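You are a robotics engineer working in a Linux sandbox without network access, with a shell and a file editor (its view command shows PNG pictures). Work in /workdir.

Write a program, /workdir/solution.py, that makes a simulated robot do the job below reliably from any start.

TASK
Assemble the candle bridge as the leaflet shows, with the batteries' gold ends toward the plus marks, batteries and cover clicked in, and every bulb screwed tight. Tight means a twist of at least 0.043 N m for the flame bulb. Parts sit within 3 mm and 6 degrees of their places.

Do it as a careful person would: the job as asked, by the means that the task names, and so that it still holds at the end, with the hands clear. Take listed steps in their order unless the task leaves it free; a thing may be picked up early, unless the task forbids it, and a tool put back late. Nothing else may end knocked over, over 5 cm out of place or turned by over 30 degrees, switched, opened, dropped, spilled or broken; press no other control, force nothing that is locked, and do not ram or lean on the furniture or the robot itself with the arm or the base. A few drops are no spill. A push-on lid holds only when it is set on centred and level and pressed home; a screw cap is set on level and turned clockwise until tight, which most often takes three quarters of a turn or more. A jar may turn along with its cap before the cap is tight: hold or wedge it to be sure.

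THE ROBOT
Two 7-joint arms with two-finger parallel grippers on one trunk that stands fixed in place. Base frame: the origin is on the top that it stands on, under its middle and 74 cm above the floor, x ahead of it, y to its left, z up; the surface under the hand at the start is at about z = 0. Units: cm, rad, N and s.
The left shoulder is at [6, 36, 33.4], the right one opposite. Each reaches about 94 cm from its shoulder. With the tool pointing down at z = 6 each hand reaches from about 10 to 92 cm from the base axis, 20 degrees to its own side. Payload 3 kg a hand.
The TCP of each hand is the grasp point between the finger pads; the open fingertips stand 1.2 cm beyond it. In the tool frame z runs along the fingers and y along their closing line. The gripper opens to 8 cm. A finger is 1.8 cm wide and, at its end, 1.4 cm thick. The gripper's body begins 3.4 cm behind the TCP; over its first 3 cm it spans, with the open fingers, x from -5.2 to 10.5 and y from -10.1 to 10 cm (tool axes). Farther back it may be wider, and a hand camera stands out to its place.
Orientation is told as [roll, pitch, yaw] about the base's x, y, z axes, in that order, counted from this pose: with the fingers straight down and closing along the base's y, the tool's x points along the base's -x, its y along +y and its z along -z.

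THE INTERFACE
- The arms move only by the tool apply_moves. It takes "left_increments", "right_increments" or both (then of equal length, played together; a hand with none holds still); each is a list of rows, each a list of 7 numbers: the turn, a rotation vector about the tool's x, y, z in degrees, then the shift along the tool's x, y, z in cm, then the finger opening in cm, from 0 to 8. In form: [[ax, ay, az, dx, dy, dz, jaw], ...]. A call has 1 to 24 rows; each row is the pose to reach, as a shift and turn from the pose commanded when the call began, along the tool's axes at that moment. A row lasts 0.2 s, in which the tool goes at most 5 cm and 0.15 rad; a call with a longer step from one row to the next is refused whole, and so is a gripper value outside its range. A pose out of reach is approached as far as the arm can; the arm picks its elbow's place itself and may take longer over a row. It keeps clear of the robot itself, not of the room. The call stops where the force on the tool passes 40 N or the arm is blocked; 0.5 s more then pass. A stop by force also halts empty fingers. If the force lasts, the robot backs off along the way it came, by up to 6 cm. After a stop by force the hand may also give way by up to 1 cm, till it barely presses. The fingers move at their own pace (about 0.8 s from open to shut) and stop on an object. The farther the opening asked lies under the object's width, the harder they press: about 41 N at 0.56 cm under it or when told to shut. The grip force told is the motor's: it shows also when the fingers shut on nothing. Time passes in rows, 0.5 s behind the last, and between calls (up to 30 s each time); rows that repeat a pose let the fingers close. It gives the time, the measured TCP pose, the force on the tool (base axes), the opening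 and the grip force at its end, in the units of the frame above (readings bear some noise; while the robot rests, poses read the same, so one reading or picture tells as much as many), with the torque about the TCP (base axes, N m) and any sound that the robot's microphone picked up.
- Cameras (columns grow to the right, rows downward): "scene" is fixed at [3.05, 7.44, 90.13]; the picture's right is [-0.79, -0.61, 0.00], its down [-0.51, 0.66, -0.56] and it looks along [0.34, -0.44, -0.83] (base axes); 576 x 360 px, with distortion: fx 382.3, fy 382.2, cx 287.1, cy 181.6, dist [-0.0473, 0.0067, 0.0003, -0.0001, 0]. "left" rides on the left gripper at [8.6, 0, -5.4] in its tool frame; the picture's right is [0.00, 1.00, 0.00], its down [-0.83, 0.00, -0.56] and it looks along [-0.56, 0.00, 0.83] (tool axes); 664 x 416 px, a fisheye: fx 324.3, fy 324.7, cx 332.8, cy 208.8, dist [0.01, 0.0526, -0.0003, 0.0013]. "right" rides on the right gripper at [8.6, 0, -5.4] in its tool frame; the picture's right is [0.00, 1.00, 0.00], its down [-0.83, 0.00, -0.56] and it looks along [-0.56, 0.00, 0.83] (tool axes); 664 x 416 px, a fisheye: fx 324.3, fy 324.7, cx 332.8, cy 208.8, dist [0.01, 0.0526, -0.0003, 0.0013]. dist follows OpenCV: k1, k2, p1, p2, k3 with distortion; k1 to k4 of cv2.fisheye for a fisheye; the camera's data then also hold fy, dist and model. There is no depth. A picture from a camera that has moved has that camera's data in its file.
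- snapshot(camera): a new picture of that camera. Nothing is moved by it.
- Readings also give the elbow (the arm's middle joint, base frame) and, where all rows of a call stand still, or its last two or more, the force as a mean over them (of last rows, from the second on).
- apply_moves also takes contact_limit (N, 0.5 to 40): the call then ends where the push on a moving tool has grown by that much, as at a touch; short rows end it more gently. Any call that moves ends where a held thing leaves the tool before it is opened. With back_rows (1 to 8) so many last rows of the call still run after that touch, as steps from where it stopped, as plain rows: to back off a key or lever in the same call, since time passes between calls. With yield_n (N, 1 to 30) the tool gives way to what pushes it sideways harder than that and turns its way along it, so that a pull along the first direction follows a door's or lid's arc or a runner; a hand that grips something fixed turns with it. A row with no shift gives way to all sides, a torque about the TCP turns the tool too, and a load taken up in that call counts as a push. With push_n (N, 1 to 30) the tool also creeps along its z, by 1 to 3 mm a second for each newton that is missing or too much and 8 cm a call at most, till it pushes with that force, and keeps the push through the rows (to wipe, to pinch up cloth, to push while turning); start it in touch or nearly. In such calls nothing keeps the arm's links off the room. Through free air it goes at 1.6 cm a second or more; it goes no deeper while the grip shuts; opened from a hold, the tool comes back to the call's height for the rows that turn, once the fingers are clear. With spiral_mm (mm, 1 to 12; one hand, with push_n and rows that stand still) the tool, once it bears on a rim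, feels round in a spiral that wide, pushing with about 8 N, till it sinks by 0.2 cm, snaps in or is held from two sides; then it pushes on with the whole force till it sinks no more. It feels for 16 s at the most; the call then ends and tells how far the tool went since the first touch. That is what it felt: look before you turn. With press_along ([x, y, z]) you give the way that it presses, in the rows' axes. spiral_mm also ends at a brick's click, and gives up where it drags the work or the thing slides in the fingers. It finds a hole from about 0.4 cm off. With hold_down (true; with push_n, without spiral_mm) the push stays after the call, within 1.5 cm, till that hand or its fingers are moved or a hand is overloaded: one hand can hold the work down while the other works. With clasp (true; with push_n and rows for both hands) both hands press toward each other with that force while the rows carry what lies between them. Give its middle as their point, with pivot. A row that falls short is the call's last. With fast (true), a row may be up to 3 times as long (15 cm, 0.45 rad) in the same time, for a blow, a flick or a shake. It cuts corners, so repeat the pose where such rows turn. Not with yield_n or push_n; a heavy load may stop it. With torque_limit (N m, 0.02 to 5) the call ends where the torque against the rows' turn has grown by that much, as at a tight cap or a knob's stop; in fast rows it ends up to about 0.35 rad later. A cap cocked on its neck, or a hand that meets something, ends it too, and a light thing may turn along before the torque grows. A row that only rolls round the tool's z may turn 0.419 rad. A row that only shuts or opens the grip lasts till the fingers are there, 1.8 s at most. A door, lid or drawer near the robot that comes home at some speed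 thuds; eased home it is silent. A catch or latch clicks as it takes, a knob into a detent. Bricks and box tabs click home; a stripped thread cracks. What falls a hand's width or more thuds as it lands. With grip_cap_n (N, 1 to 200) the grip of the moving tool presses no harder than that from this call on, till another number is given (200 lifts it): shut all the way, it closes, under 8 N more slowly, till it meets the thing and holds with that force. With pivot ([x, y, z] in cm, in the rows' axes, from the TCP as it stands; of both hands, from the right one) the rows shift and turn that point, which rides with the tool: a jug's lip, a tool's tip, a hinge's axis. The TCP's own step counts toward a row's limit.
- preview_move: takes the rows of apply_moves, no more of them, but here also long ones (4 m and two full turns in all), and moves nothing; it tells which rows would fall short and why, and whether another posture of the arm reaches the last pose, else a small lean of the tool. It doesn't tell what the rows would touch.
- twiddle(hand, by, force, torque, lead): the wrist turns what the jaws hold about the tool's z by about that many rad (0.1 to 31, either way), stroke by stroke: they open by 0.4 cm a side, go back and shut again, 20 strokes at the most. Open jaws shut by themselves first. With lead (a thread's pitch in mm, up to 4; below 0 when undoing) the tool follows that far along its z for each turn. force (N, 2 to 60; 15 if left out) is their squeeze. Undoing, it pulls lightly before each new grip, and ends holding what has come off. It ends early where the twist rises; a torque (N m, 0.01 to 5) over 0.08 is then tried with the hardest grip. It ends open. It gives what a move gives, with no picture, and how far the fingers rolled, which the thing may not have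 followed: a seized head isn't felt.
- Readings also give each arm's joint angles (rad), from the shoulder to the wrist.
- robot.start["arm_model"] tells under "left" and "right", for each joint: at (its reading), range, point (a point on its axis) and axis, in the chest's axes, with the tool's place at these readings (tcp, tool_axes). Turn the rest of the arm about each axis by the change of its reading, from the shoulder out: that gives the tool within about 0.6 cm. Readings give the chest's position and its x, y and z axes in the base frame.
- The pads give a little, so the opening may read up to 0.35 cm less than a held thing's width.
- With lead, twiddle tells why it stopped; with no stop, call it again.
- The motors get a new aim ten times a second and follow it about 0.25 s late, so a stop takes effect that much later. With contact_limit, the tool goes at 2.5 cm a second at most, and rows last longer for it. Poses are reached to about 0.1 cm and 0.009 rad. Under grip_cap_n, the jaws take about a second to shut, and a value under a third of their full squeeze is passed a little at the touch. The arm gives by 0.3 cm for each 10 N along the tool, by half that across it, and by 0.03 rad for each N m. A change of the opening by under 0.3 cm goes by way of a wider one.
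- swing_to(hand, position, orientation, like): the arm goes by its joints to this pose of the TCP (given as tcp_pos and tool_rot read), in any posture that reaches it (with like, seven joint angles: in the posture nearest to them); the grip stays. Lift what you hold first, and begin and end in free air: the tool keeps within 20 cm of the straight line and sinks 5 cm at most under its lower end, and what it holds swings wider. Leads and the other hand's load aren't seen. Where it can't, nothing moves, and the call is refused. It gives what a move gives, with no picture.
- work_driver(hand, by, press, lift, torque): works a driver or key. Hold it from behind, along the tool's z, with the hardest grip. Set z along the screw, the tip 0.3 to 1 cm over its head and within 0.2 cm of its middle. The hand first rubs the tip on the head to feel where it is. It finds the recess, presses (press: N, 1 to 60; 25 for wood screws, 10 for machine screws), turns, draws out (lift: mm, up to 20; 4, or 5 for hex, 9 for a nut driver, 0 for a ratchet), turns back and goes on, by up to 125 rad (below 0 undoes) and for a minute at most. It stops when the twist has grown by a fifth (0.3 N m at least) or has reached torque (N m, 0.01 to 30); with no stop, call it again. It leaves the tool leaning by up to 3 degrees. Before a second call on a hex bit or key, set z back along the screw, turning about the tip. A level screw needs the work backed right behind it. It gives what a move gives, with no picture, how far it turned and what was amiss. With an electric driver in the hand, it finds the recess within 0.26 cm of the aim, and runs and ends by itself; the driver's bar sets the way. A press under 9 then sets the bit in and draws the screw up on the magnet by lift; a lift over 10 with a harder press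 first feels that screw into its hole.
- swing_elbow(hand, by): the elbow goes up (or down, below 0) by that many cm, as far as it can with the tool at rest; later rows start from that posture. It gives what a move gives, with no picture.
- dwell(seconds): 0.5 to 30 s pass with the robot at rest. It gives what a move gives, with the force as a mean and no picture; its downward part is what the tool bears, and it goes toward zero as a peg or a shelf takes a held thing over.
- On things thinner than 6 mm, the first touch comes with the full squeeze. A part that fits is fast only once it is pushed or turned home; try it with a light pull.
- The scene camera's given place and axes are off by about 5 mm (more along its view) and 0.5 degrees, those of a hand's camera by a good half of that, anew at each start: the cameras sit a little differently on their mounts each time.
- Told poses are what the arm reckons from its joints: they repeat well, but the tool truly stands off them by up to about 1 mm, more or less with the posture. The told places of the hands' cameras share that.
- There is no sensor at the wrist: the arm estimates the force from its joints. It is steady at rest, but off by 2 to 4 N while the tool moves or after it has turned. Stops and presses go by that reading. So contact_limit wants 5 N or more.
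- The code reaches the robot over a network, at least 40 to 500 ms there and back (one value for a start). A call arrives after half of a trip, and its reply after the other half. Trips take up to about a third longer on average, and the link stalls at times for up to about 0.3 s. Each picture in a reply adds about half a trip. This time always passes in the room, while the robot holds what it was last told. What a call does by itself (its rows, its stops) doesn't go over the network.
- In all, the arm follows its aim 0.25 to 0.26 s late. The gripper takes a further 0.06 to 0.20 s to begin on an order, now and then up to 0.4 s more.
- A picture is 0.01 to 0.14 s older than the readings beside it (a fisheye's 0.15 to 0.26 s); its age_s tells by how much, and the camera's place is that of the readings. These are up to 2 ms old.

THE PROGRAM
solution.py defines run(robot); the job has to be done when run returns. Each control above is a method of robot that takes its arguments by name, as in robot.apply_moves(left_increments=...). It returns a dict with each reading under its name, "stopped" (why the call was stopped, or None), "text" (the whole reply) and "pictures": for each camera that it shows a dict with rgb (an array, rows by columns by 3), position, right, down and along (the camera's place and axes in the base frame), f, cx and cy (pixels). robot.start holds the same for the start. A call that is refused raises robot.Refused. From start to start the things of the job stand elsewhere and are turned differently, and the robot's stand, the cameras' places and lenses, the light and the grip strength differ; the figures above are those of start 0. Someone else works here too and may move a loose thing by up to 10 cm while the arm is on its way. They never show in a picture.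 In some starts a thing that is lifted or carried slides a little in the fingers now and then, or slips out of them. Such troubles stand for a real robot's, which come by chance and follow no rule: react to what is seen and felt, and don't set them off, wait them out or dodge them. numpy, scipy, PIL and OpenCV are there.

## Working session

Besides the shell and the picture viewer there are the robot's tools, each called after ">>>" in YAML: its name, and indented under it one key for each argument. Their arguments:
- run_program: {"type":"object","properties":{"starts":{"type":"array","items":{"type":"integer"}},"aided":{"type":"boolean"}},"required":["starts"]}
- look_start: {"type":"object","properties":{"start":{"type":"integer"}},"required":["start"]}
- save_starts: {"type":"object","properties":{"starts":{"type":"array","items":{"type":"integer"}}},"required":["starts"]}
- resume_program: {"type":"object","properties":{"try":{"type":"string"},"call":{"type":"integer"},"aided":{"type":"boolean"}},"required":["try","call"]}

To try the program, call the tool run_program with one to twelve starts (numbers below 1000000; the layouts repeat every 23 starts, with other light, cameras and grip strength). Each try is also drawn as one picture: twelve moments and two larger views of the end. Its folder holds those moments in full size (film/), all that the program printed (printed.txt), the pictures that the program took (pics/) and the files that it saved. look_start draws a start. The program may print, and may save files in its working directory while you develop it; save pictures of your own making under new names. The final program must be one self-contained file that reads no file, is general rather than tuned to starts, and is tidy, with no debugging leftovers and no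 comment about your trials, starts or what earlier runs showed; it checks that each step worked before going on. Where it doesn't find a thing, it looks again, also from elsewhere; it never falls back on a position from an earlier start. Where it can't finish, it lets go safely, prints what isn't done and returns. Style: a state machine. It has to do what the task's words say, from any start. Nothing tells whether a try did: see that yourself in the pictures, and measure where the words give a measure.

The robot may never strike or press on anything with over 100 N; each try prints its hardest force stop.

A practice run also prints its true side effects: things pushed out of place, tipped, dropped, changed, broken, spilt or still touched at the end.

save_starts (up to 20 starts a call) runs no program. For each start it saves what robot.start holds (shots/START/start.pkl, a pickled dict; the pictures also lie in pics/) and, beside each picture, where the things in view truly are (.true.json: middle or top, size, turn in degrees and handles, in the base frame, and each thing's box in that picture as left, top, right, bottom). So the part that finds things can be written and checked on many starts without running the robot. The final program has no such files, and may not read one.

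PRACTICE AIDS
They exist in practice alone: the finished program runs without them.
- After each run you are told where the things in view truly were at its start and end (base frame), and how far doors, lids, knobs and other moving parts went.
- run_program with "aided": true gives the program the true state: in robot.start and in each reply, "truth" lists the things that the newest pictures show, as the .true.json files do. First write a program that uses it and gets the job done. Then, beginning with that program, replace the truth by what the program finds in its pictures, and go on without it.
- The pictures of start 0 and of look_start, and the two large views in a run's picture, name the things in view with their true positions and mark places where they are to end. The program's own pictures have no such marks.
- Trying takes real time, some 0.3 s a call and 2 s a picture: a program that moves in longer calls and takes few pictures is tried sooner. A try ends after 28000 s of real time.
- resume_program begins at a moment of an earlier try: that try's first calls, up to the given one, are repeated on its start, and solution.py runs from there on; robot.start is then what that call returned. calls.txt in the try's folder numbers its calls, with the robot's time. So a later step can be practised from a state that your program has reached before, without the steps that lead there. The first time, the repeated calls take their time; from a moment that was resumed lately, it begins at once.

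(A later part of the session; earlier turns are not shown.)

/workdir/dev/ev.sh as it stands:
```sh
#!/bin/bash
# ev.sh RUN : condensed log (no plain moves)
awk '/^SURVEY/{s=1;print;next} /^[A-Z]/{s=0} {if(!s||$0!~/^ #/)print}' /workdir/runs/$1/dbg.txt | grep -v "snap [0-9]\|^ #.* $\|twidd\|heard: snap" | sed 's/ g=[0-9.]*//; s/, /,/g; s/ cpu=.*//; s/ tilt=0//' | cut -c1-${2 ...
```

>>> run_program:
  starts: [164,168,171,174,176,180,182,181,172,178]
  aided: true

```text
start 164: the program ran to its end; ended at 1857 s after 795 calls; force stops 0; side effects: none; picture: runs/031_start164/film.png
truly, at the start (base frame, cm): candle bridge middle [36.3, -9.2, 7.4], turned -86.0 degrees; drip ring middle [10.5, -6.0, 0.6], turned -92.0 degrees; candle sleeve middle [52.1, 16.4, 2.9], turned -77.0 degrees; drip ring middle [58.4, 27.1, 0.6], turned -38.0 degrees; candle sleeve middle [30.0, 25.3, 1.0], turned 36.0 degrees; drip ring middle [6.9, 10.8, 0.6], turned 177.0 degrees; candle sleeve middle [51.9, 23.1, 2.9], turned -168.0 degrees; drip ring middle [34.5, 20.9, 0.6], turned 73.0 degrees; candle sleeve middle [44.8, 25.9, 2.9], turned -60.0 degrees; drip ring middle [18.7, 30.4, 0.6], turned 119.0 degrees; candle sleeve middle [22.7, 23.1, 2.9], turned -113.0 degrees; flame bulb middle [22.5, -4.5, 2.6], turned -74.0 degrees; flame bulb middle [49.3, -15.9, 2.6], turned -127.0 degrees; flame bulb middle [48.5, -1.0, 2.6], turned 147.0 degrees; flame bulb middle [42.6, -46.9, 2.6], turned 91.0 degrees; flame bulb middle [7.7, -15.5, 2.6], turned -91.0 degrees
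truly, at the end (base frame, cm): candle bridge middle [36.5, -9.2, 7.4], turned -86.0 degrees; drip ring middle [40.5, -15.0, 6.2], turned -152.0 degrees; candle sleeve middle [39.7, -3.0, 9.6], turned -47.0 degrees; drip ring middle [39.2, 3.0, 4.0], turned 99.0 degrees; candle sleeve middle [40.1, -9.0, 11.8], turned -98.0 degrees; drip ring middle [39.7, -3.0, 6.2], turned -167.0 degrees; candle sleeve middle [40.5, -15.0, 9.6], turned -138.0 degrees; drip ring middle [40.8, -21.0, 4.0], turned -152.0 degrees; candle sleeve middle [39.2, 3.0, 7.4], turned -150.0 degrees; drip ring middle [40.1, -9.0, 8.4], turned -173.0 degrees; candle sleeve middle [40.9, -20.9, 7.4], turned 127.0 degrees; flame bulb middle [39.2, 3.0, 12.0], turned -144.0 degrees; flame bulb middle [40.0, -9.0, 16.4], turned -32.0 degrees; flame bulb middle [40.4, -15.0, 14.2], turned -43.0 degrees; flame bulb middle [40.8, -20.9, 12.0], turned 22.0 degrees; flame bulb middle [39.6, -3.0, 14.2], turned -148.0 degrees
done: battery at -3 cm
done: battery at +3 cm
done: cover at +0 cm
done: drip ring at -12 cm
done: drip ring at +12 cm
done: drip ring at -6 cm
done: drip ring at +6 cm
done: drip ring at +0 cm
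done: sleeve at -12 cm
done: sleeve at +12 cm
done: sleeve at -6 cm
done: sleeve at +6 cm
done: sleeve at +0 cm
done: bulb at -12 cm
done: bulb at +12 cm
done: bulb at -6 cm
done: bulb at +6 cm
done: bulb at +0 cm
the candle bridge is assembled

start 168: the program ran to its end; ended at 2046 s after 798 calls; force stops 0; side effects: none; picture: runs/031_start168/film.png
truly, at the start (base frame, cm): candle bridge middle [23.3, -1.0, 7.4], turned 28.0 degrees; drip ring middle [15.9, 17.1, 0.6], turned -146.0 degrees; candle sleeve middle [23.5, 27.6, 2.9], turned -147.0 degrees; drip ring middle [29.1, 38.8, 0.6], turned 71.0 degrees; candle sleeve middle [42.8, 32.9, 2.9], turned -68.0 degrees; drip ring middle [51.7, 31.4, 0.6], turned 110.0 degrees; candle sleeve middle [49.3, 11.9, 2.9], turned 37.0 degrees; drip ring middle [63.5, 28.0, 0.6], turned -29.0 degrees; candle sleeve middle [11.4, 10.6, 1.0], turned -81.0 degrees; drip ring middle [36.2, 33.6, 0.6], turned 170.0 degrees; candle sleeve middle [43.7, 17.0, 2.9], turned 134.0 degrees; flame bulb middle [7.6, -17.5, 2.6], turned 85.0 degrees; flame bulb middle [47.5, -3.2, 2.6], turned 135.0 degrees; flame bulb middle [45.6, -12.1, 2.6], turned 9.0 degrees; flame bulb middle [36.9, -32.9, 2.6], turned 128.0 degrees; flame bulb middle [44.4, 9.9, 2.6], turned -50.0 degrees
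truly, at the end (base frame, cm): candle bridge middle [23.3, -0.7, 7.4], turned 27.0 degrees; drip ring middle [16.4, -0.2, 6.2], turned 18.0 degrees; candle sleeve middle [16.4, -0.2, 9.6], turned 45.0 degrees; drip ring middle [27.0, 5.1, 6.2], turned -140.0 degrees; candle sleeve middle [27.0, 5.1, 9.6], turned 26.0 degrees; drip ring middle [32.4, 7.8, 4.0], turned 169.0 degrees; candle sleeve middle [32.4, 7.8, 7.4], turned -159.0 degrees; drip ring middle [21.7, 2.4, 8.4], turned 96.0 degrees; candle sleeve middle [21.7, 2.5, 11.8], turned 97.0 degrees; drip ring middle [10.9, -2.9, 4.0], turned 139.0 degrees; candle sleeve middle [11.0, -2.9, 7.4], turned 105.0 degrees; flame bulb middle [21.7, 2.4, 16.4], turned 19.0 degrees; flame bulb middle [16.3, -0.3, 14.2], turned 33.0 degrees; flame bulb middle [11.0, -3.0, 12.0], turned -1.0 degrees; flame bulb middle [32.4, 7.8, 12.0], turned -64.0 degrees; flame bulb middle [27.0, 5.1, 14.2], turned 178.0 degrees
done: battery at -3 cm
done: battery at +3 cm
done: cover at +0 cm
done: drip ring at -12 cm
done: drip ring at +12 cm
done: drip ring at -6 cm
done: drip ring at +6 cm
pick: the fingers closed to 0.0 cm at the drip ring
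done: drip ring at +0 cm
done: sleeve at -12 cm
done: sleeve at +12 cm
done: sleeve at -6 cm
done: sleeve at +6 cm
done: sleeve at +0 cm
done: bulb at -12 cm
done: bulb at +12 cm
done: bulb at -6 cm
done: bulb at +6 cm
done: bulb at +0 cm
the candle bridge is assembled

start 171: the program ran to its end; ended at 2064 s after 780 calls; force stops 0; side effects: none; picture: runs/031_start171/film.png
truly, at the start (base frame, cm): candle bridge middle [33.1, -9.9, 7.4], turned -89.0 degrees; drip ring middle [46.0, 4.1, 0.6], turned -46.0 degrees; candle sleeve middle [34.4, 12.4, 4.1], turned -43.0 degrees; drip ring middle [21.4, 27.8, 0.6], turned -59.0 degrees; candle sleeve middle [60.9, 23.9, 2.9], turned -118.0 degrees; drip ring middle [58.2, 19.9, 0.6], turned 70.0 degrees; candle sleeve middle [19.6, 10.2, 2.9], turned -71.0 degrees; drip ring middle [46.0, -18.1, 0.6], turned -9.0 degrees; candle sleeve middle [49.3, 5.7, 2.9], turned -31.0 degrees; drip ring middle [58.3, 27.9, 0.6], turned 159.0 degrees; candle sleeve middle [51.5, 18.4, 2.9], turned 23.0 degrees; flame bulb middle [21.6, -18.2, 2.6], turned 22.0 degrees; flame bulb middle [11.2, -15.2, 2.6], turned 144.0 degrees; flame bulb middle [48.2, -5.0, 2.6], turned 6.0 degrees; flame bulb middle [47.3, -13.0, 2.6], turned 9.0 degrees; flame bulb middle [43.4, -6.9, 2.6], turned -109.0 degrees
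truly, at the end (base frame, cm): candle bridge middle [33.7, -9.8, 7.4], turned -90.0 degrees; drip ring middle [37.2, -9.9, 8.4], turned -152.0 degrees; candle sleeve middle [37.2, -9.9, 11.8], turned -13.0 degrees; drip ring middle [37.3, 2.2, 4.0], turned -142.0 degrees; candle sleeve middle [37.3, -3.9, 9.6], turned -44.0 degrees; drip ring middle [37.2, -3.9, 6.2], turned -49.0 degrees; candle sleeve middle [37.3, 2.2, 7.4], turned 113.0 degrees; drip ring middle [37.1, -15.8, 6.2], turned 37.0 degrees; candle sleeve middle [37.1, -21.8, 7.4], turned 119.0 degrees; drip ring middle [37.0, -21.9, 4.0], turned -21.0 degrees; candle sleeve middle [37.2, -15.8, 9.6], turned 127.0 degrees; flame bulb middle [37.2, -3.9, 14.2], turned 112.0 degrees; flame bulb middle [37.1, -21.9, 12.0], turned -120.0 degrees; flame bulb middle [37.2, 2.1, 12.0], turned -79.0 degrees; flame bulb middle [37.1, -15.9, 14.2], turned 45.0 degrees; flame bulb middle [37.2, -9.9, 16.4], turned -167.0 degrees
done: battery at -3 cm
done: battery at +3 cm
done: cover at +0 cm
done: drip ring at -12 cm
done: drip ring at +12 cm
done: drip ring at -6 cm
done: drip ring at +6 cm
done: drip ring at +0 cm
done: sleeve at -12 cm
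done: sleeve at +12 cm
done: sleeve at -6 cm
done: sleeve at +6 cm
done: sleeve at +0 cm
done: bulb at -12 cm
done: bulb at +12 cm
done: bulb at -6 cm
done: bulb at +6 cm
done: bulb at +0 cm
the candle bridge is assembled

start 174: the program ran to its end; ended at 2117 s after 944 calls; force stops 0; side effects: none; picture: runs/031_start174/film.png
truly, at the start (base frame, cm): candle bridge middle [30.8, -7.6, 7.4], turned -85.0 degrees; candle sleeve middle [17.6, 26.7, 2.9], turned 101.0 degrees; drip ring middle [17.3, 11.8, 0.6], turned -28.0 degrees; candle sleeve middle [31.9, 29.0, 2.9], turned 81.0 degrees; drip ring middle [29.5, 21.0, 0.6], turned 56.0 degrees; candle sleeve middle [14.2, 13.2, 1.8], turned 58.0 degrees; drip ring middle [48.5, 2.8, 0.6], turned -132.0 degrees; candle sleeve middle [54.4, 30.2, 2.9], turned -98.0 degrees; drip ring middle [65.6, 20.6, 0.6], turned 11.0 degrees; candle sleeve middle [44.8, 25.3, 2.9], turned -33.0 degrees; flame bulb middle [63.1, -31.8, 2.6], turned 26.0 degrees; flame bulb middle [18.1, -10.3, 2.6], turned -121.0 degrees; flame bulb middle [48.7, -11.8, 2.6], turned -131.0 degrees; flame bulb middle [47.6, -48.2, 2.6], turned -80.0 degrees; flame bulb middle [43.3, -21.0, 2.6], turned -165.0 degrees; battery middle [33.1, -36.2, 1.3], turned -4.0 degrees
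truly, at the end (base frame, cm): candle bridge middle [31.6, -8.1, 7.4], turned -86.0 degrees; drip ring middle [34.5, -1.9, 6.2], turned 143.0 degrees; candle sleeve middle [35.5, -13.8, 9.6], turned 160.0 degrees; drip ring middle [35.0, -7.8, 8.4], turned 152.0 degrees; candle sleeve middle [34.5, -1.9, 9.6], turned 49.0 degrees; drip ring middle [35.9, -19.8, 4.0], turned -80.0 degrees; candle sleeve middle [35.1, -7.9, 11.8], turned 142.0 degrees; drip ring middle [34.1, 4.1, 4.0], turned 19.0 degrees; candle sleeve middle [36.0, -19.8, 7.4], turned 95.0 degrees; drip ring middle [35.4, -13.8, 6.2], turned 138.0 degrees; candle sleeve middle [34.1, 4.2, 7.4], turned 22.0 degrees; flame bulb middle [35.1, -7.8, 16.4], turned -178.0 degrees; flame bulb middle [34.1, 4.1, 12.0], turned 16.0 degrees; flame bulb middle [36.0, -19.8, 12.0], turned 157.0 degrees; flame bulb middle [34.6, -1.9, 14.2], turned -96.0 degrees; flame bulb middle [35.5, -13.8, 14.2], turned 109.0 degrees
done: battery at -3 cm
press: the hand does not get to its pose
done: battery at +3 cm
done: cover at +0 cm
done: drip ring at -12 cm
done: drip ring at +12 cm
done: drip ring at -6 cm
pick: the fingers closed to 0.0 cm at the drip ring
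done: drip ring at +6 cm
done: drip ring at +0 cm
done: sleeve at -12 cm
done: sleeve at +12 cm
done: sleeve at -6 cm
done: sleeve at +6 cm
done: sleeve at +0 cm
done: bulb at -12 cm
done: bulb at +12 cm
done: bulb at -6 cm
done: bulb at +6 cm
insert: the bulb does not go onto its place
insert: the bulb does not go onto its place
done: bulb at +0 cm
the candle bridge is assembled

start 176: the program ran to its end; ended at 1321 s after 670 calls; force stops 0; side effects: none; picture: runs/031_start176/film.png
truly, at the start (base frame, cm): candle bridge middle [33.3, 1.5, 7.4], turned -90.0 degrees; drip ring middle [25.8, 37.6, 0.6], turned -20.0 degrees; candle sleeve middle [54.4, 39.6, 2.9], turned 130.0 degrees; drip ring middle [20.8, 15.9, 0.6], turned 18.0 degrees; candle sleeve middle [44.8, 13.6, 2.9], turned -4.0 degrees; drip ring middle [14.8, 25.6, 0.6], turned -100.0 degrees; candle sleeve middle [21.1, -4.6, 2.9], turned 10.0 degrees; drip ring middle [66.5, 31.2, 0.6], turned 151.0 degrees; candle sleeve middle [24.7, 32.2, 1.0], turned -6.0 degrees; drip ring middle [37.1, 32.1, 0.6], turned 73.0 degrees; candle sleeve middle [45.7, 33.2, 2.9], turned 47.0 degrees; flame bulb middle [21.1, 4.8, 2.6], turned 52.0 degrees; flame bulb middle [35.3, -29.5, 2.6], turned -138.0 degrees; flame bulb middle [38.1, -40.1, 2.6], turned 111.0 degrees; flame bulb middle [16.0, -5.3, 2.6], turned -142.0 degrees; flame bulb middle [49.7, -34.1, 3.4], turned -28.0 degrees
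truly, at the end (base frame, cm): candle bridge middle [33.8, 1.5, 7.4], turned -89.0 degrees; drip ring middle [37.2, 7.5, 6.2], turned 52.0 degrees; candle sleeve middle [37.6, -10.4, 7.4], turned 70.0 degrees; drip ring middle [37.6, -10.5, 4.0], turned -119.0 degrees; candle sleeve middle [37.1, 13.5, 7.4], turned 41.0 degrees; drip ring middle [37.3, 1.6, 8.4], turned -13.0 degrees; candle sleeve middle [37.4, -4.5, 9.6], turned 144.0 degrees; drip ring middle [37.4, -4.4, 6.2], turned -26.0 degrees; candle sleeve middle [14.1, 3.9, 1.0], turned 45.0 degrees; drip ring middle [37.1, 13.5, 4.0], turned 179.0 degrees; candle sleeve middle [37.2, 7.5, 9.6], turned 93.0 degrees; flame bulb middle [21.1, 4.8, 2.6], turned 52.0 degrees; flame bulb middle [35.3, -29.5, 2.6], turned -138.0 degrees; flame bulb middle [38.1, -40.1, 2.6], turned 111.0 degrees; flame bulb middle [16.0, -5.3, 2.6], turned -142.0 degrees; flame bulb middle [49.7, -34.1, 3.4], turned -28.0 degrees
done: battery at -3 cm
done: battery at +3 cm
done: cover at +0 cm
done: drip ring at -12 cm
done: drip ring at +12 cm
done: drip ring at -6 cm
done: drip ring at +6 cm
done: drip ring at +0 cm
done: sleeve at -12 cm
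done: sleeve at +12 cm
done: sleeve at -6 cm
done: sleeve at +6 cm
align: the bridge is not to be seen at its place
align: the bridge is not to be seen at its place
align: the bridge is not to be seen at its place
align: the bridge is not to be seen at its place
align: the bridge is not to be seen at its place
align: the bridge is not to be seen at its place
not done: sleeve at +0 cm, bulb at -12 cm, bulb at +12 cm, bulb at -6 cm, bulb at +6 cm, bulb at +0 cm

start 180: the program ran to its end; ended at 2109 s after 770 calls; force stops 0; side effects: none; picture: runs/031_start180/film.png
truly, at the start (base frame, cm): candle bridge middle [32.7, 2.3, 7.4], turned -89.0 degrees; drip ring middle [23.9, 32.4, 0.6], turned 117.0 degrees; candle sleeve middle [35.9, 22.3, 4.1], turned 60.0 degrees; drip ring middle [8.0, 7.7, 0.6], turned 74.0 degrees; candle sleeve middle [10.2, 10.8, 2.9], turned 147.0 degrees; drip ring middle [16.6, 1.1, 0.6], turned 147.0 degrees; candle sleeve middle [17.2, 29.3, 2.9], turned 88.0 degrees; drip ring middle [44.3, 7.4, 0.6], turned 82.0 degrees; candle sleeve middle [47.4, 15.6, 2.9], turned -151.0 degrees; drip ring middle [44.1, 14.5, 0.6], turned -146.0 degrees; candle sleeve middle [50.8, 37.1, 2.9], turned -152.0 degrees; flame bulb middle [28.4, -26.7, 2.6], turned -1.0 degrees; flame bulb middle [20.5, -8.7, 2.6], turned -54.0 degrees; flame bulb middle [15.0, -10.1, 2.6], turned 25.0 degrees; flame bulb middle [45.4, -10.0, 2.6], turned 105.0 degrees; flame bulb middle [58.1, -25.7, 2.6], turned -135.0 degrees
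truly, at the end (base frame, cm): candle bridge middle [32.9, 2.3, 7.4], turned -89.0 degrees; drip ring middle [36.7, -9.5, 4.0], turned -107.0 degrees; candle sleeve middle [36.3, 8.4, 9.6], turned 31.0 degrees; drip ring middle [36.4, 2.4, 8.4], turned 43.0 degrees; candle sleeve middle [36.6, -3.6, 9.6], turned 118.0 degrees; drip ring middle [36.1, 14.4, 4.0], turned -160.0 degrees; candle sleeve middle [36.5, 2.5, 11.8], turned 118.0 degrees; drip ring middle [36.3, 8.4, 6.2], turned 82.0 degrees; candle sleeve middle [36.7, -9.5, 7.4], turned 59.0 degrees; drip ring middle [36.6, -3.5, 6.2], turned -62.0 degrees; candle sleeve middle [36.1, 14.4, 7.4], turned 149.0 degrees; flame bulb middle [36.1, 14.4, 12.0], turned 122.0 degrees; flame bulb middle [36.3, 8.4, 14.2], turned 85.0 degrees; flame bulb middle [36.6, -3.6, 14.2], turned 26.0 degrees; flame bulb middle [36.7, -9.6, 12.0], turned -101.0 degrees; flame bulb middle [36.4, 2.4, 16.4], turned 25.0 degrees
done: battery at -3 cm
done: battery at +3 cm
done: cover at +0 cm
pick: the fingers closed to 0.0 cm at the drip ring
done: drip ring at -12 cm
done: drip ring at +12 cm
done: drip ring at -6 cm
done: drip ring at +6 cm
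done: drip ring at +0 cm
done: sleeve at -12 cm
done: sleeve at +12 cm
done: sleeve at -6 cm
done: sleeve at +6 cm
done: sleeve at +0 cm
done: bulb at -12 cm
done: bulb at +12 cm
done: bulb at -6 cm
done: bulb at +6 cm
done: bulb at +0 cm
the candle bridge is assembled

start 182: the program ran to its end; ended at 2048 s after 848 calls; force stops 0; side effects: none; picture: runs/031_start182/film.png
truly, at the start (base frame, cm): candle bridge middle [23.6, 0.7, 7.4], turned -90.0 degrees; candle sleeve middle [34.7, 6.1, 2.9], turned 141.0 degrees; drip ring middle [43.9, 9.1, 0.6], turned 122.0 degrees; candle sleeve middle [51.6, -0.3, 2.9], turned 7.0 degrees; candle sleeve middle [21.1, 29.2, 2.9], turned 14.0 degrees; drip ring middle [36.1, 33.7, 0.6], turned 25.0 degrees; candle sleeve middle [47.1, 28.4, 1.0], turned 176.0 degrees; drip ring middle [55.9, 31.6, 0.6], turned 33.0 degrees; candle sleeve middle [55.1, 40.5, 2.9], turned 167.0 degrees; flame bulb middle [34.8, -16.3, 2.6], turned 81.0 degrees; flame bulb middle [59.5, -29.5, 2.6], turned 170.0 degrees; flame bulb middle [38.5, -8.0, 2.6], turned -144.0 degrees; flame bulb middle [38.1, 10.6, 2.6], turned -97.0 degrees; flame bulb middle [36.9, 0.7, 2.6], turned -120.0 degrees; battery middle [64.0, -23.6, 1.3], turned -97.0 degrees; battery middle [57.8, -38.8, 1.3], turned 62.0 degrees
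truly, at the end (base frame, cm): candle bridge middle [24.2, 0.7, 7.4], turned -89.0 degrees; drip ring middle [27.7, 0.7, 8.4], turned 155.0 degrees; candle sleeve middle [27.7, -5.2, 9.6], turned 53.0 degrees; drip ring middle [27.5, 12.8, 4.0], turned -11.0 degrees; candle sleeve middle [27.5, 12.8, 7.4], turned -112.0 degrees; drip ring middle [27.8, -5.2, 6.2], turned -144.0 degrees; candle sleeve middle [27.6, 6.8, 9.6], turned 144.0 degrees; drip ring middle [27.6, 6.8, 6.2], turned -65.0 degrees; candle sleeve middle [27.7, 0.7, 11.8], turned -111.0 degrees; drip ring middle [27.8, -11.3, 4.0], turned -102.0 degrees; candle sleeve middle [27.8, -11.3, 7.4], turned 77.0 degrees; flame bulb middle [27.8, -5.2, 14.2], turned 24.0 degrees; flame bulb middle [27.6, 6.8, 14.2], turned 125.0 degrees; flame bulb middle [27.5, 12.8, 12.0], turned 134.0 degrees; flame bulb middle [27.7, 0.8, 16.4], turned 65.0 degrees; flame bulb middle [27.8, -11.2, 12.0], turned -160.0 degrees
done: battery at -3 cm
done: battery at +3 cm
done: cover at +0 cm
done: drip ring at -12 cm
done: drip ring at +12 cm
done: drip ring at -6 cm
done: drip ring at +6 cm
done: drip ring at +0 cm
done: sleeve at -12 cm
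done: sleeve at +12 cm
carry: stopped (right hand): the held thing left the tool; the commanded pose is now the measured one
done: sleeve at -6 cm
done: sleeve at +6 cm
done: sleeve at +0 cm
done: bulb at -12 cm
done: bulb at +12 cm
done: bulb at -6 cm
done: bulb at +6 cm
done: bulb at +0 cm
the candle bridge is assembled

start 181: the program ran to its end; ended at 2291 s after 889 calls; force stops 0; side effects: none; picture: runs/031_start181/film.png
truly, at the start (base frame, cm): candle bridge middle [33.3, -0.1, 7.4], turned -95.0 degrees; drip ring middle [22.1, 38.8, 0.6], turned -163.0 degrees; candle sleeve middle [20.0, 40.8, 2.9], turned 65.0 degrees; drip ring middle [21.3, 17.0, 0.6], turned 3.0 degrees; candle sleeve middle [25.8, 40.0, 2.9], turned 0.0 degrees; drip ring middle [46.8, -1.6, 0.6], turned 148.0 degrees; candle sleeve middle [17.3, 2.6, 2.9], turned -104.0 degrees; drip ring middle [32.2, 35.7, 0.6], turned -150.0 degrees; candle sleeve middle [15.8, 8.8, 2.9], turned 81.0 degrees; drip ring middle [43.8, 32.3, 0.6], turned -14.0 degrees; candle sleeve middle [22.6, 9.2, 2.9], turned 5.0 degrees; flame bulb middle [9.8, -13.0, 2.6], turned 119.0 degrees; flame bulb middle [57.1, -21.6, 2.6], turned -135.0 degrees; flame bulb middle [23.3, -30.0, 2.6], turned -172.0 degrees; flame bulb middle [12.5, -19.9, 2.6], turned -150.0 degrees; flame bulb middle [19.9, -9.7, 2.6], turned -39.0 degrees
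truly, at the end (base frame, cm): candle bridge middle [33.7, -0.1, 7.4], turned -94.0 degrees; drip ring middle [37.3, -0.4, 8.4], turned -88.0 degrees; candle sleeve middle [36.5, -12.3, 7.4], turned -87.0 degrees; drip ring middle [37.7, 5.7, 6.2], turned -102.0 degrees; candle sleeve middle [36.9, -6.4, 9.6], turned 120.0 degrees; drip ring middle [36.9, -6.3, 6.2], turned -62.0 degrees; candle sleeve middle [37.3, -0.4, 11.8], turned 166.0 degrees; drip ring middle [36.4, -12.3, 4.0], turned -112.0 degrees; candle sleeve middle [37.7, 5.6, 9.6], turned -128.0 degrees; drip ring middle [38.0, 11.6, 4.0], turned 62.0 degrees; candle sleeve middle [38.0, 11.6, 7.4], turned -158.0 degrees; flame bulb middle [36.9, -6.3, 14.2], turned 150.0 degrees; flame bulb middle [37.2, -0.4, 16.4], turned -8.0 degrees; flame bulb middle [37.6, 5.6, 14.2], turned -152.0 degrees; flame bulb middle [36.5, -12.3, 12.0], turned -176.0 degrees; flame bulb middle [38.0, 11.6, 12.0], turned 70.0 degrees
done: battery at -3 cm
done: battery at +3 cm
done: cover at +0 cm
done: drip ring at -12 cm
done: drip ring at +12 cm
done: drip ring at -6 cm
done: drip ring at +6 cm
look: the hand does not get to its pose
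done: drip ring at +0 cm
done: sleeve at -12 cm
done: sleeve at +12 cm
done: sleeve at -6 cm
done: sleeve at +6 cm
done: sleeve at +0 cm
done: bulb at -12 cm
done: bulb at +12 cm
done: bulb at -6 cm
done: bulb at +6 cm
done: bulb at +0 cm
the candle bridge is assembled

start 172: the program ran to its end; ended at 2271 s after 798 calls; force stops 0; side effects: none; picture: runs/031_start172/film.png
truly, at the start (base frame, cm): candle bridge middle [33.8, 3.2, 7.4], turned -88.0 degrees; drip ring middle [9.5, 18.5, 0.6], turned -58.0 degrees; candle sleeve middle [24.7, 39.1, 2.9], turned -160.0 degrees; drip ring middle [17.4, 19.6, 0.6], turned -63.0 degrees; candle sleeve middle [34.3, 39.1, 2.9], turned -108.0 degrees; drip ring middle [41.7, 35.6, 0.6], turned -165.0 degrees; candle sleeve middle [61.1, 30.2, 2.9], turned 101.0 degrees; drip ring middle [63.4, 28.1, 0.6], turned -30.0 degrees; candle sleeve middle [54.4, 40.5, 2.9], turned -59.0 degrees; drip ring middle [33.1, 32.1, 0.6], turned 40.0 degrees; candle sleeve middle [49.7, 31.2, 2.9], turned -111.0 degrees; flame bulb middle [50.2, -11.2, 2.6], turned 151.0 degrees; flame bulb middle [19.7, -36.5, 2.6], turned 78.0 degrees; flame bulb middle [49.7, 8.0, 2.6], turned -114.0 degrees; flame bulb middle [49.2, -4.9, 2.6], turned 48.0 degrees; battery middle [26.6, -31.4, 1.3], turned -137.0 degrees
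truly, at the end (base frame, cm): candle bridge middle [34.0, 3.3, 7.4], turned -88.0 degrees; drip ring middle [37.7, -2.6, 6.2], turned 2.0 degrees; candle sleeve middle [37.5, 3.4, 11.8], turned 110.0 degrees; drip ring middle [37.8, -8.6, 4.0], turned 98.0 degrees; candle sleeve middle [37.7, -2.6, 9.6], turned -138.0 degrees; drip ring middle [37.2, 9.3, 6.2], turned 118.0 degrees; candle sleeve middle [37.3, 9.3, 9.6], turned 158.0 degrees; drip ring middle [37.5, 3.4, 8.4], turned -149.0 degrees; candle sleeve middle [37.9, -8.5, 7.4], turned -150.0 degrees; drip ring middle [37.0, 15.4, 4.0], turned -19.0 degrees; candle sleeve middle [37.0, 15.3, 7.4], turned -127.0 degrees; flame bulb middle [37.9, -8.6, 12.0], turned 167.0 degrees; flame bulb middle [37.5, 3.4, 16.4], turned 121.0 degrees; flame bulb middle [37.7, -2.6, 14.2], turned 52.0 degrees; flame bulb middle [37.0, 15.4, 12.0], turned -49.0 degrees; flame bulb middle [37.2, 9.4, 14.2], turned 7.0 degrees
done: battery at -3 cm
done: battery at +3 cm
done: cover at +0 cm
done: drip ring at -12 cm
done: drip ring at +12 cm
done: drip ring at -6 cm
done: drip ring at +6 cm
done: drip ring at +0 cm
done: sleeve at -12 cm
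done: sleeve at +12 cm
done: sleeve at -6 cm
done: sleeve at +6 cm
done: sleeve at +0 cm
done: bulb at -12 cm
done: bulb at +12 cm
done: bulb at -6 cm
done: bulb at +6 cm
done: bulb at +0 cm
the candle bridge is assembled

start 178: the program ran to its end; ended at 2188 s after 876 calls; force stops 0; side effects: none; picture: runs/031_start178/film.png
truly, at the start (base frame, cm): candle bridge middle [35.6, -18.9, 7.4], turned -86.0 degrees; candle sleeve middle [49.6, 14.1, 2.9], turned -174.0 degrees; drip ring middle [45.6, 12.8, 0.6], turned -83.0 degrees; candle sleeve middle [64.7, 13.9, 4.0], turned 144.0 degrees; drip ring middle [64.1, 13.8, 0.6], turned -140.0 degrees; candle sleeve middle [51.2, 11.6, 1.0], turned 86.0 degrees; drip ring middle [33.4, 18.8, 0.6], turned -109.0 degrees; candle sleeve middle [35.7, 13.2, 2.9], turned 16.0 degrees; drip ring middle [48.1, -8.0, 0.6], turned 57.0 degrees; flame bulb middle [35.3, -59.2, 2.6], turned 78.0 degrees; flame bulb middle [57.7, -43.9, 2.6], turned -36.0 degrees; flame bulb middle [47.7, -21.8, 2.6], turned -32.0 degrees; flame bulb middle [55.0, -48.2, 3.4], turned 40.0 degrees; battery middle [52.7, -55.7, 1.9], turned -115.0 degrees; battery middle [35.4, -50.7, 1.3], turned -128.0 degrees; battery cover middle [17.6, -51.7, 1.6], turned 44.0 degrees
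truly, at the end (base frame, cm): candle bridge middle [35.7, -18.9, 7.4], turned -86.0 degrees; drip ring middle [39.9, -30.7, 4.0], turned -14.0 degrees; candle sleeve middle [40.0, -30.6, 7.4], turned 35.0 degrees; drip ring middle [38.8, -12.7, 6.2], turned -143.0 degrees; candle sleeve middle [38.4, -6.7, 7.4], turned 80.0 degrees; drip ring middle [39.2, -18.6, 8.4], turned 40.0 degrees; candle sleeve middle [39.2, -18.6, 11.8], turned 37.0 degrees; drip ring middle [38.4, -6.7, 4.0], turned -138.0 degrees; candle sleeve middle [39.6, -24.6, 9.6], turned -104.0 degrees; drip ring middle [39.6, -24.6, 6.2], turned 57.0 degrees; candle sleeve middle [38.7, -12.7, 9.6], turned -91.0 degrees; flame bulb middle [40.0, -30.6, 12.0], turned -151.0 degrees; flame bulb middle [39.6, -24.6, 14.2], turned 138.0 degrees; battery cover middle [32.1, -19.1, 2.8], turned -86.0 degrees; red t-shirt middle [15.6, -95.1, 2.6], its own corners (two of the hem, then the upper outer ends) [[17.3, -95.9, 0.1], [13.9, -90.0, 0.1], [11.7, -86.4, 0.5], [22.2, -102.4, 0.1]], the middle of its top edge [15.5, -83.6, 0.1], 24% lying open; candle rail middle [37.8, 71.5, 1.0], turned -90.0 degrees
done: battery at -3 cm
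done: battery at +3 cm
done: cover at +0 cm
done: drip ring at -12 cm
done: drip ring at +12 cm
done: drip ring at -6 cm
done: drip ring at +6 cm
no way to the drip ring at +0 cm yet
done: drip ring at +0 cm
done: sleeve at -12 cm
done: sleeve at +12 cm
done: sleeve at -6 cm
done: sleeve at +6 cm
done: sleeve at +0 cm
done: bulb at -12 cm
done: bulb at +12 cm
done: bulb at -6 cm
done: bulb at +6 cm
done: bulb at +0 cm
the candle bridge is assembled
```

```bash
cd /workdir; python3 dev/st.py 031 | cut -c1-420; dev/ev.sh 031_start176 | awk '/sleeve at \+0/{f=1} f' | head -70
```

```text
031_start164 | cpu | 104/335 | {'cover at +0 cm': 2, 'drip ring at +0 cm': 3} | PI:cover at +0 cm:d[0.5, 0.1, -0.1]r0.0 | AL:cover at +0 cm:d[0.5, 0.1, -0.1]r0.0 | AL:cover at +0 cm:d[0.4, 0.1, -0.1]r0.0
031_start168 | cpu | 137/337 | {'sleeve at +0 cm': 2} | T:drip ring at +0 cm:the fingers closed to 0.0 cm at the
031_start171 | cpu | 101/338 | {'cover at +0 cm': 2} | PI:cover at +0 cm:d[0.4, 0.2, -0.1]r0.01 | AL:cover at +0 cm:d[-0.4, 0.2, -0.0]r-0.02 | AL:cover at +0 cm:d[-1.8, 0.2, -0.2]r-0.03 | AL:cover at +0 cm:d[-0.4, 0.2, -0.1]r-0.03 | AL:cover at +0 cm:d[-0.4, 0.2, -0.1]r-0.02 | AL:cover at +0 cm:d[-2.0, 0.1, -0.1]r-0.02 | AL:cover at +0 cm:d[-2.5, 0.1, -0.1]r-0.02 | AL:cover at +0 cm:d[-2.2, 0.1, -0.1]r-0.02 | AL:drip
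031_start172 | cpu | 105/340 | {'battery at +3 cm': 2, 'drip ring at +0 cm': 2}
031_start174 | cpu | 126/334 | {'cover at +0 cm': 2, 'drip ring at +0 cm': 2, 'bulb at +0 cm': 13} | T:battery at +3 cm:the hand does not get to its pose | T:drip ring at +6 cm:the fingers closed to 0.0 cm at the | PI:sleeve at +0 cm:d[0.1, 0.0, -0.0]r-0.06 | AL:bulb at +0 cm:d[-0.0, -0.0, -0.2]r0.01 | AL:bulb at +0 cm:d[-0.0, 0.0, -0.2]r0.0 | AL:bulb at +0 cm:d[0.2, -0.0, 0.3]r0.03 | AL:bulb at +0 cm:d[0.2, 0.0, 0.2
031_start176 | cpu | 148/349 | {} | T:sleeve at +0 cm:the bridge is not to be seen at its | survey@sleeve at +0 cm
031_start178 | cpu | 124/355 | {'cover at +0 cm': 2, 'drip ring at +0 cm': 3} | PI:drip ring at +0 cm:d[0.0, -0.0, -0.2]r0.01 | AL:drip ring at +0 cm:d[0.0, -0.0, -0.2]r0.02 | AL:drip ring at +0 cm:d[0.0, -0.0, -0.2]r0.01 | survey@drip ring at +0 cm
031_start180 | cpu | 107/330 | {'drip ring at +0 cm': 2} | T:drip ring at -12 cm:the fingers closed to 0.0 cm at the
031_start181 | cpu | 167/342 | {'drip ring at +0 cm': 3} | survey@drip ring at +0 cm | T:drip ring at +0 cm:the hand does not get to its pose
031_start182 | cpu | 117/338 | {'battery at +3 cm': 2, 'sleeve at +0 cm': 3} | AL:cover at +0 cm:d[-0.0, -0.0, 0.2]r0.07 | AL:cover at +0 cm:d[-0.0, 0.0, 0.2]r0.06 | AL:cover at +0 cm:d[-0.0, -0.0, 0.2]r0.06 | T:sleeve at -6 cm:stopped (right hand): the held thin | survey@sleeve at -6 cm | AL:sleeve at +0 cm:d[-0.5, -0.0, 0.4]r-0.0 | AL:sleeve at +0 cm:d[-0.6, -0.0, 0.4]r-0.0
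('CHECK', 'battery') 40 [0.34 0.38 0.41 0.41] 0.56
('CHECK', 'bulb') 53 [0.3  0.3  0.33 0.42] 0.59
('CHECK', 'cover') 20 [0.54 0.55 0.56 0.6 ] 0.64
('CHECK', 'drip ring') 50 [0.31 0.35 0.37 0.38] 0.49
('CHECK', 'sleeve') 50 [0.18 0.25 0.31 0.36] 0.57
('LOOK', 'battery') 44 [0.24 0.3  0.3  0.33] 0.51
('LOOK', 'bulb') 92 [0.27 0.27 0.31 0.33] 0.55
('LOOK', 'cover') 28 [0.29 0.31 0.32 0.35] 0.72
('LOOK', 'drip ring') 111 [0.   0.   0.   0.14] 0.56
('LOOK', 'sleeve') 119 [0.32 0.36 0.42 0.46] 0.65
('RELEASE', 'battery') 2 [0.37 0.53] 0.45
('RELEASE', 'bulb') 1 [0.45] 0.45
('RELEASE', 'cover') 4 [0.59 0.6  0.82 0.89] 0.71
('RELEASE', 'sleeve') 8 [0.57 0.58 0.58 0.63] 0.66
('SURVEY', 'drip ring') 3 [-0. -0. -0.] 0.0
('SURVEY', 'sleeve') 6 [-0. -0. -0. -0.] 0.0
('bridge', 'battery') 81 [0.6  0.61 0.61 0.61] 0.73
('bridge', 'bulb') 167 [0.57 0.6  0.62 0.64] 0.73
('bridge', 'cover') 43 [0.53 0.54 0.56 0.57] 0.66
('bridge', 'drip ring') 157 [0.62 0.62 0.66 0.67] 0.76
('bridge', 'sleeve') 164 [0. 0. 0. 0.] 0.76
('held', 'battery') 67 [0.06 0.07 0.08 0.09] 0.29 [0.54 0.61 0.62 0.64] 0.79
('held', 'bulb') 159 [0.1  0.14 0.14 0.16] 0.33 [0.45 0.46 0.48 0.48] 0.59
('held', 'cover') 48 [0.04 0.04 0.04 0.04] 0.2 [0.21 0.23 0.28 0.28] 0.82
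('held', 'drip ring') 175 [0.13 0.14 0.17 0.19] 0.33 [0.46 0.46 0.48 0.49] 0.66
('held', 'sleeve') 165 [0.13 0.14 0.17 0.17] 0.5 [0.35 0.4  0.42 0.43] 0.58
LOOK sleeve at +0 cm
   sleeve ev=0.78 ag=0.88 p=[24.78,32.16,1.14] ax=[0.1,1.0,0.0] err=[0.08,-0.04,0.14] tilt=90 
   sleeve ev=0.81 ag=0.87 p=[24.8,32.15,1.14] ax=[0.1,1.0,0.0] err=[0.1,-0.05,0.14] tilt=90 
PICK sleeve at +0 cm
   held d=[-0.04,-0.01,0.08] rot=[0.0,0.01,-0.0] ev=0.57 ag=0.50 err=[-0.0,-0.02,0.05] tilt=90
CARRY sleeve at +0 cm
ALIGN sleeve at +0 cm
   held d=[-0.06,-0.0,0.11] rot=[-0.0,0.01,0.0] ev=0.71 ag=0.62 err=[-0.04,0.03,0.07] tilt=90
   held d=[-0.06,-0.01,0.12] rot=[0.0,0.01,-0.0] ev=0.65 ag=0.40 err=[0.01,-0.05,-0.01] tilt=90
INSERT sleeve at +0 cm
RELEASE sleeve at +0 cm
   sleeve ev=0.84 ag=0.58 p=[14.11,3.97,1.06] ax=[0.71,-0.71,-0.0] err=[0.01,0.07,0.06] tilt=90 
CHOOSE sleeve at +0 cm
   left cost=5.0 sleeve at [14.1,4.0,1.1] grip=31 seat
LOOK sleeve at +0 cm
   sleeve ev=0.80 ag=0.82 p=[14.02,3.9,0.91] ax=[0.71,-0.7,0.04] err=[-0.08,-0.0,-0.09] tilt=90 
   sleeve ev=0.68 ag=0.61 p=[14.03,3.91,0.96] ax=[0.71,-0.7,0.03] err=[-0.07,0.01,-0.04] tilt=90 
PICK sleeve at +0 cm
   held d=[-0.08,0.0,0.02] rot=[0.0,-0.02,0.0] ev=0.46 ag=0.57 err=[0.07,-0.01,-0.08] tilt=90
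CARRY sleeve at +0 cm
ALIGN sleeve at +0 cm
   held d=[-0.06,-0.01,-0.03] rot=[-0.0,0.01,0.0] ev=0.46 ag=0.54 err=[0.01,-0.0,0.04] tilt=3
   bridge agree=0.00 p=[33.76,1.48,-0.07] err=[-0.04,-0.02,-0.07] yaw=-89.0/-89.0
  TROUBLE the bridge is not to be seen at its place
RECOVER sleeve at +0 cm
CHOOSE sleeve at +0 cm
SURVEY sleeve at +0 cm
   bridge agree=0.76 p=[33.71,1.4,0.05] err=[-0.09,-0.1,0.05] yaw=-88.9/-89.0
   sleeve ev=-0.00 ag=0.19 p=[37.21,1.47,11.85] ax=[0.0,0.0,1.0] err=[-0.19,5.97,2.25] 
CHOOSE sleeve at +0 cm
CARRY sleeve at +0 cm
 swing_to REFUSED : it found no way there; nothing moved [53.6,40.9,42.2] [0.83,0.19,-0.68,1.77,-0.61,1.94,-1.89]
 swing_to REFUSED : it found no way there; nothing moved [46.1,66.4,43.5] [0.82,0.04,-1.35,1.78,-0.31,1.67,-0.94]
ALIGN sleeve at +0 cm
   held d=[-0.06,-0.01,-0.02] rot=[-0.0,0.01,0.0] ev=0.40 ag=0.46 err=[-0.01,0.02,0.05] tilt=1
   bridge agree=0.00 p=[33.71,1.4,0.05] err=[-0.09,-0.1,0.05] yaw=-88.9/-89.0
  TROUBLE the bridge is not to be seen at its place
RECOVER sleeve at +0 cm
CHOOSE sleeve at +0 cm
SURVEY sleeve at +0 cm
   bridge agree=0.79 p=[33.72,1.4,0.03] err=[-0.08,-0.1,0.03] yaw=-88.9/-89.0
   sleeve ev=-0.00 ag=0.15 p=[37.22,1.47,11.83] ax=[0.0,0.0,1.0] err=[-0.18,5.97,2.23] 
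CHOOSE sleeve at +0 cm
CARRY sleeve at +0 cm
 swing_to REFUSED : it found no way there; nothing moved [51.5,63.1,48.2] [0.96,0.1,-1.51,1.65,-0.03,1.64,-0.83]
ALIGN sleeve at +0 cm
   held d=[-0.03,-0.01,-0.03] rot=[-0.0,0.01,0.0] ev=0.34 ag=0.47 err=[-0.01,0.1,-0.02] tilt=1
   bridge agree=0.00 p=[33.72,1.4,0.03] err=[-0.08,-0.1,0.03] yaw=-88.9/-89.0
  TROUBLE the bridge is not to be seen at its place
RECOVER sleeve at +0 cm
CHOOSE sleeve at +0 cm
SURVEY sleeve at +0 cm
 swing_to REFUSED : it found no way there; nothing moved [25.5,88.0,40.3] [0.9,-0.1,-2.1,1.8,0.0,1.4,0.0]
   bridge agree=0.75 p=[33.75,1.4,0.03] err=[-0.05,-0.1,0.03] yaw=-88.9/-89.0
   sleeve ev=-0.00 ag=0.21 p=[37.25,1.47,11.83] ax=[0.0,0.0,1.0] err=[-0.15,5.97,2.23] 
CHOOSE sleeve at +0 cm
CARRY sleeve at +0 cm
 swing_to REFUSED : it found no way there; nothing moved [54.4,44.8,33.3] [0.58,0.06,-0.98,2.04,0.54,1.49,-1.26]
ALIGN sleeve at +0 cm
   held d=[-0.02,-0.01,-0.04] rot=[-0.0,0.02,0.0] ev=0.34 ag=0.53 err=[0.02,0.02,-0.03] tilt=1
   bridge agree=0.00 p=[33.75,1.4,0.03] err=[-0.05,-0.1,0.03] yaw=-88.9/-89.0
  TROUBLE the bridge is not to be seen at its place
RECOVER sleeve at +0 cm
CHOOSE sleeve at +0 cm
SURVEY sleeve at +0 cm
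   bridge agree=0.78 p=[33.72,1.39,0.07] err=[-0.08,-0.11,0.07] yaw=-88.8/-89.0
   sleeve ev=-0.00 ag=0.16 p=[37.22,1.46,11.87] ax=[0.0,0.0,1.0] err=[-0.18,5.96,2.27] 
CHOOSE sleeve at +0 cm
CARRY sleeve at +0 cm
 swing_to REFUSED : it found no way there; nothing moved [54.9,45.6,33.5] [0.4,0.1,-0.77,1.95,0.42,1.54,-1.22]
```

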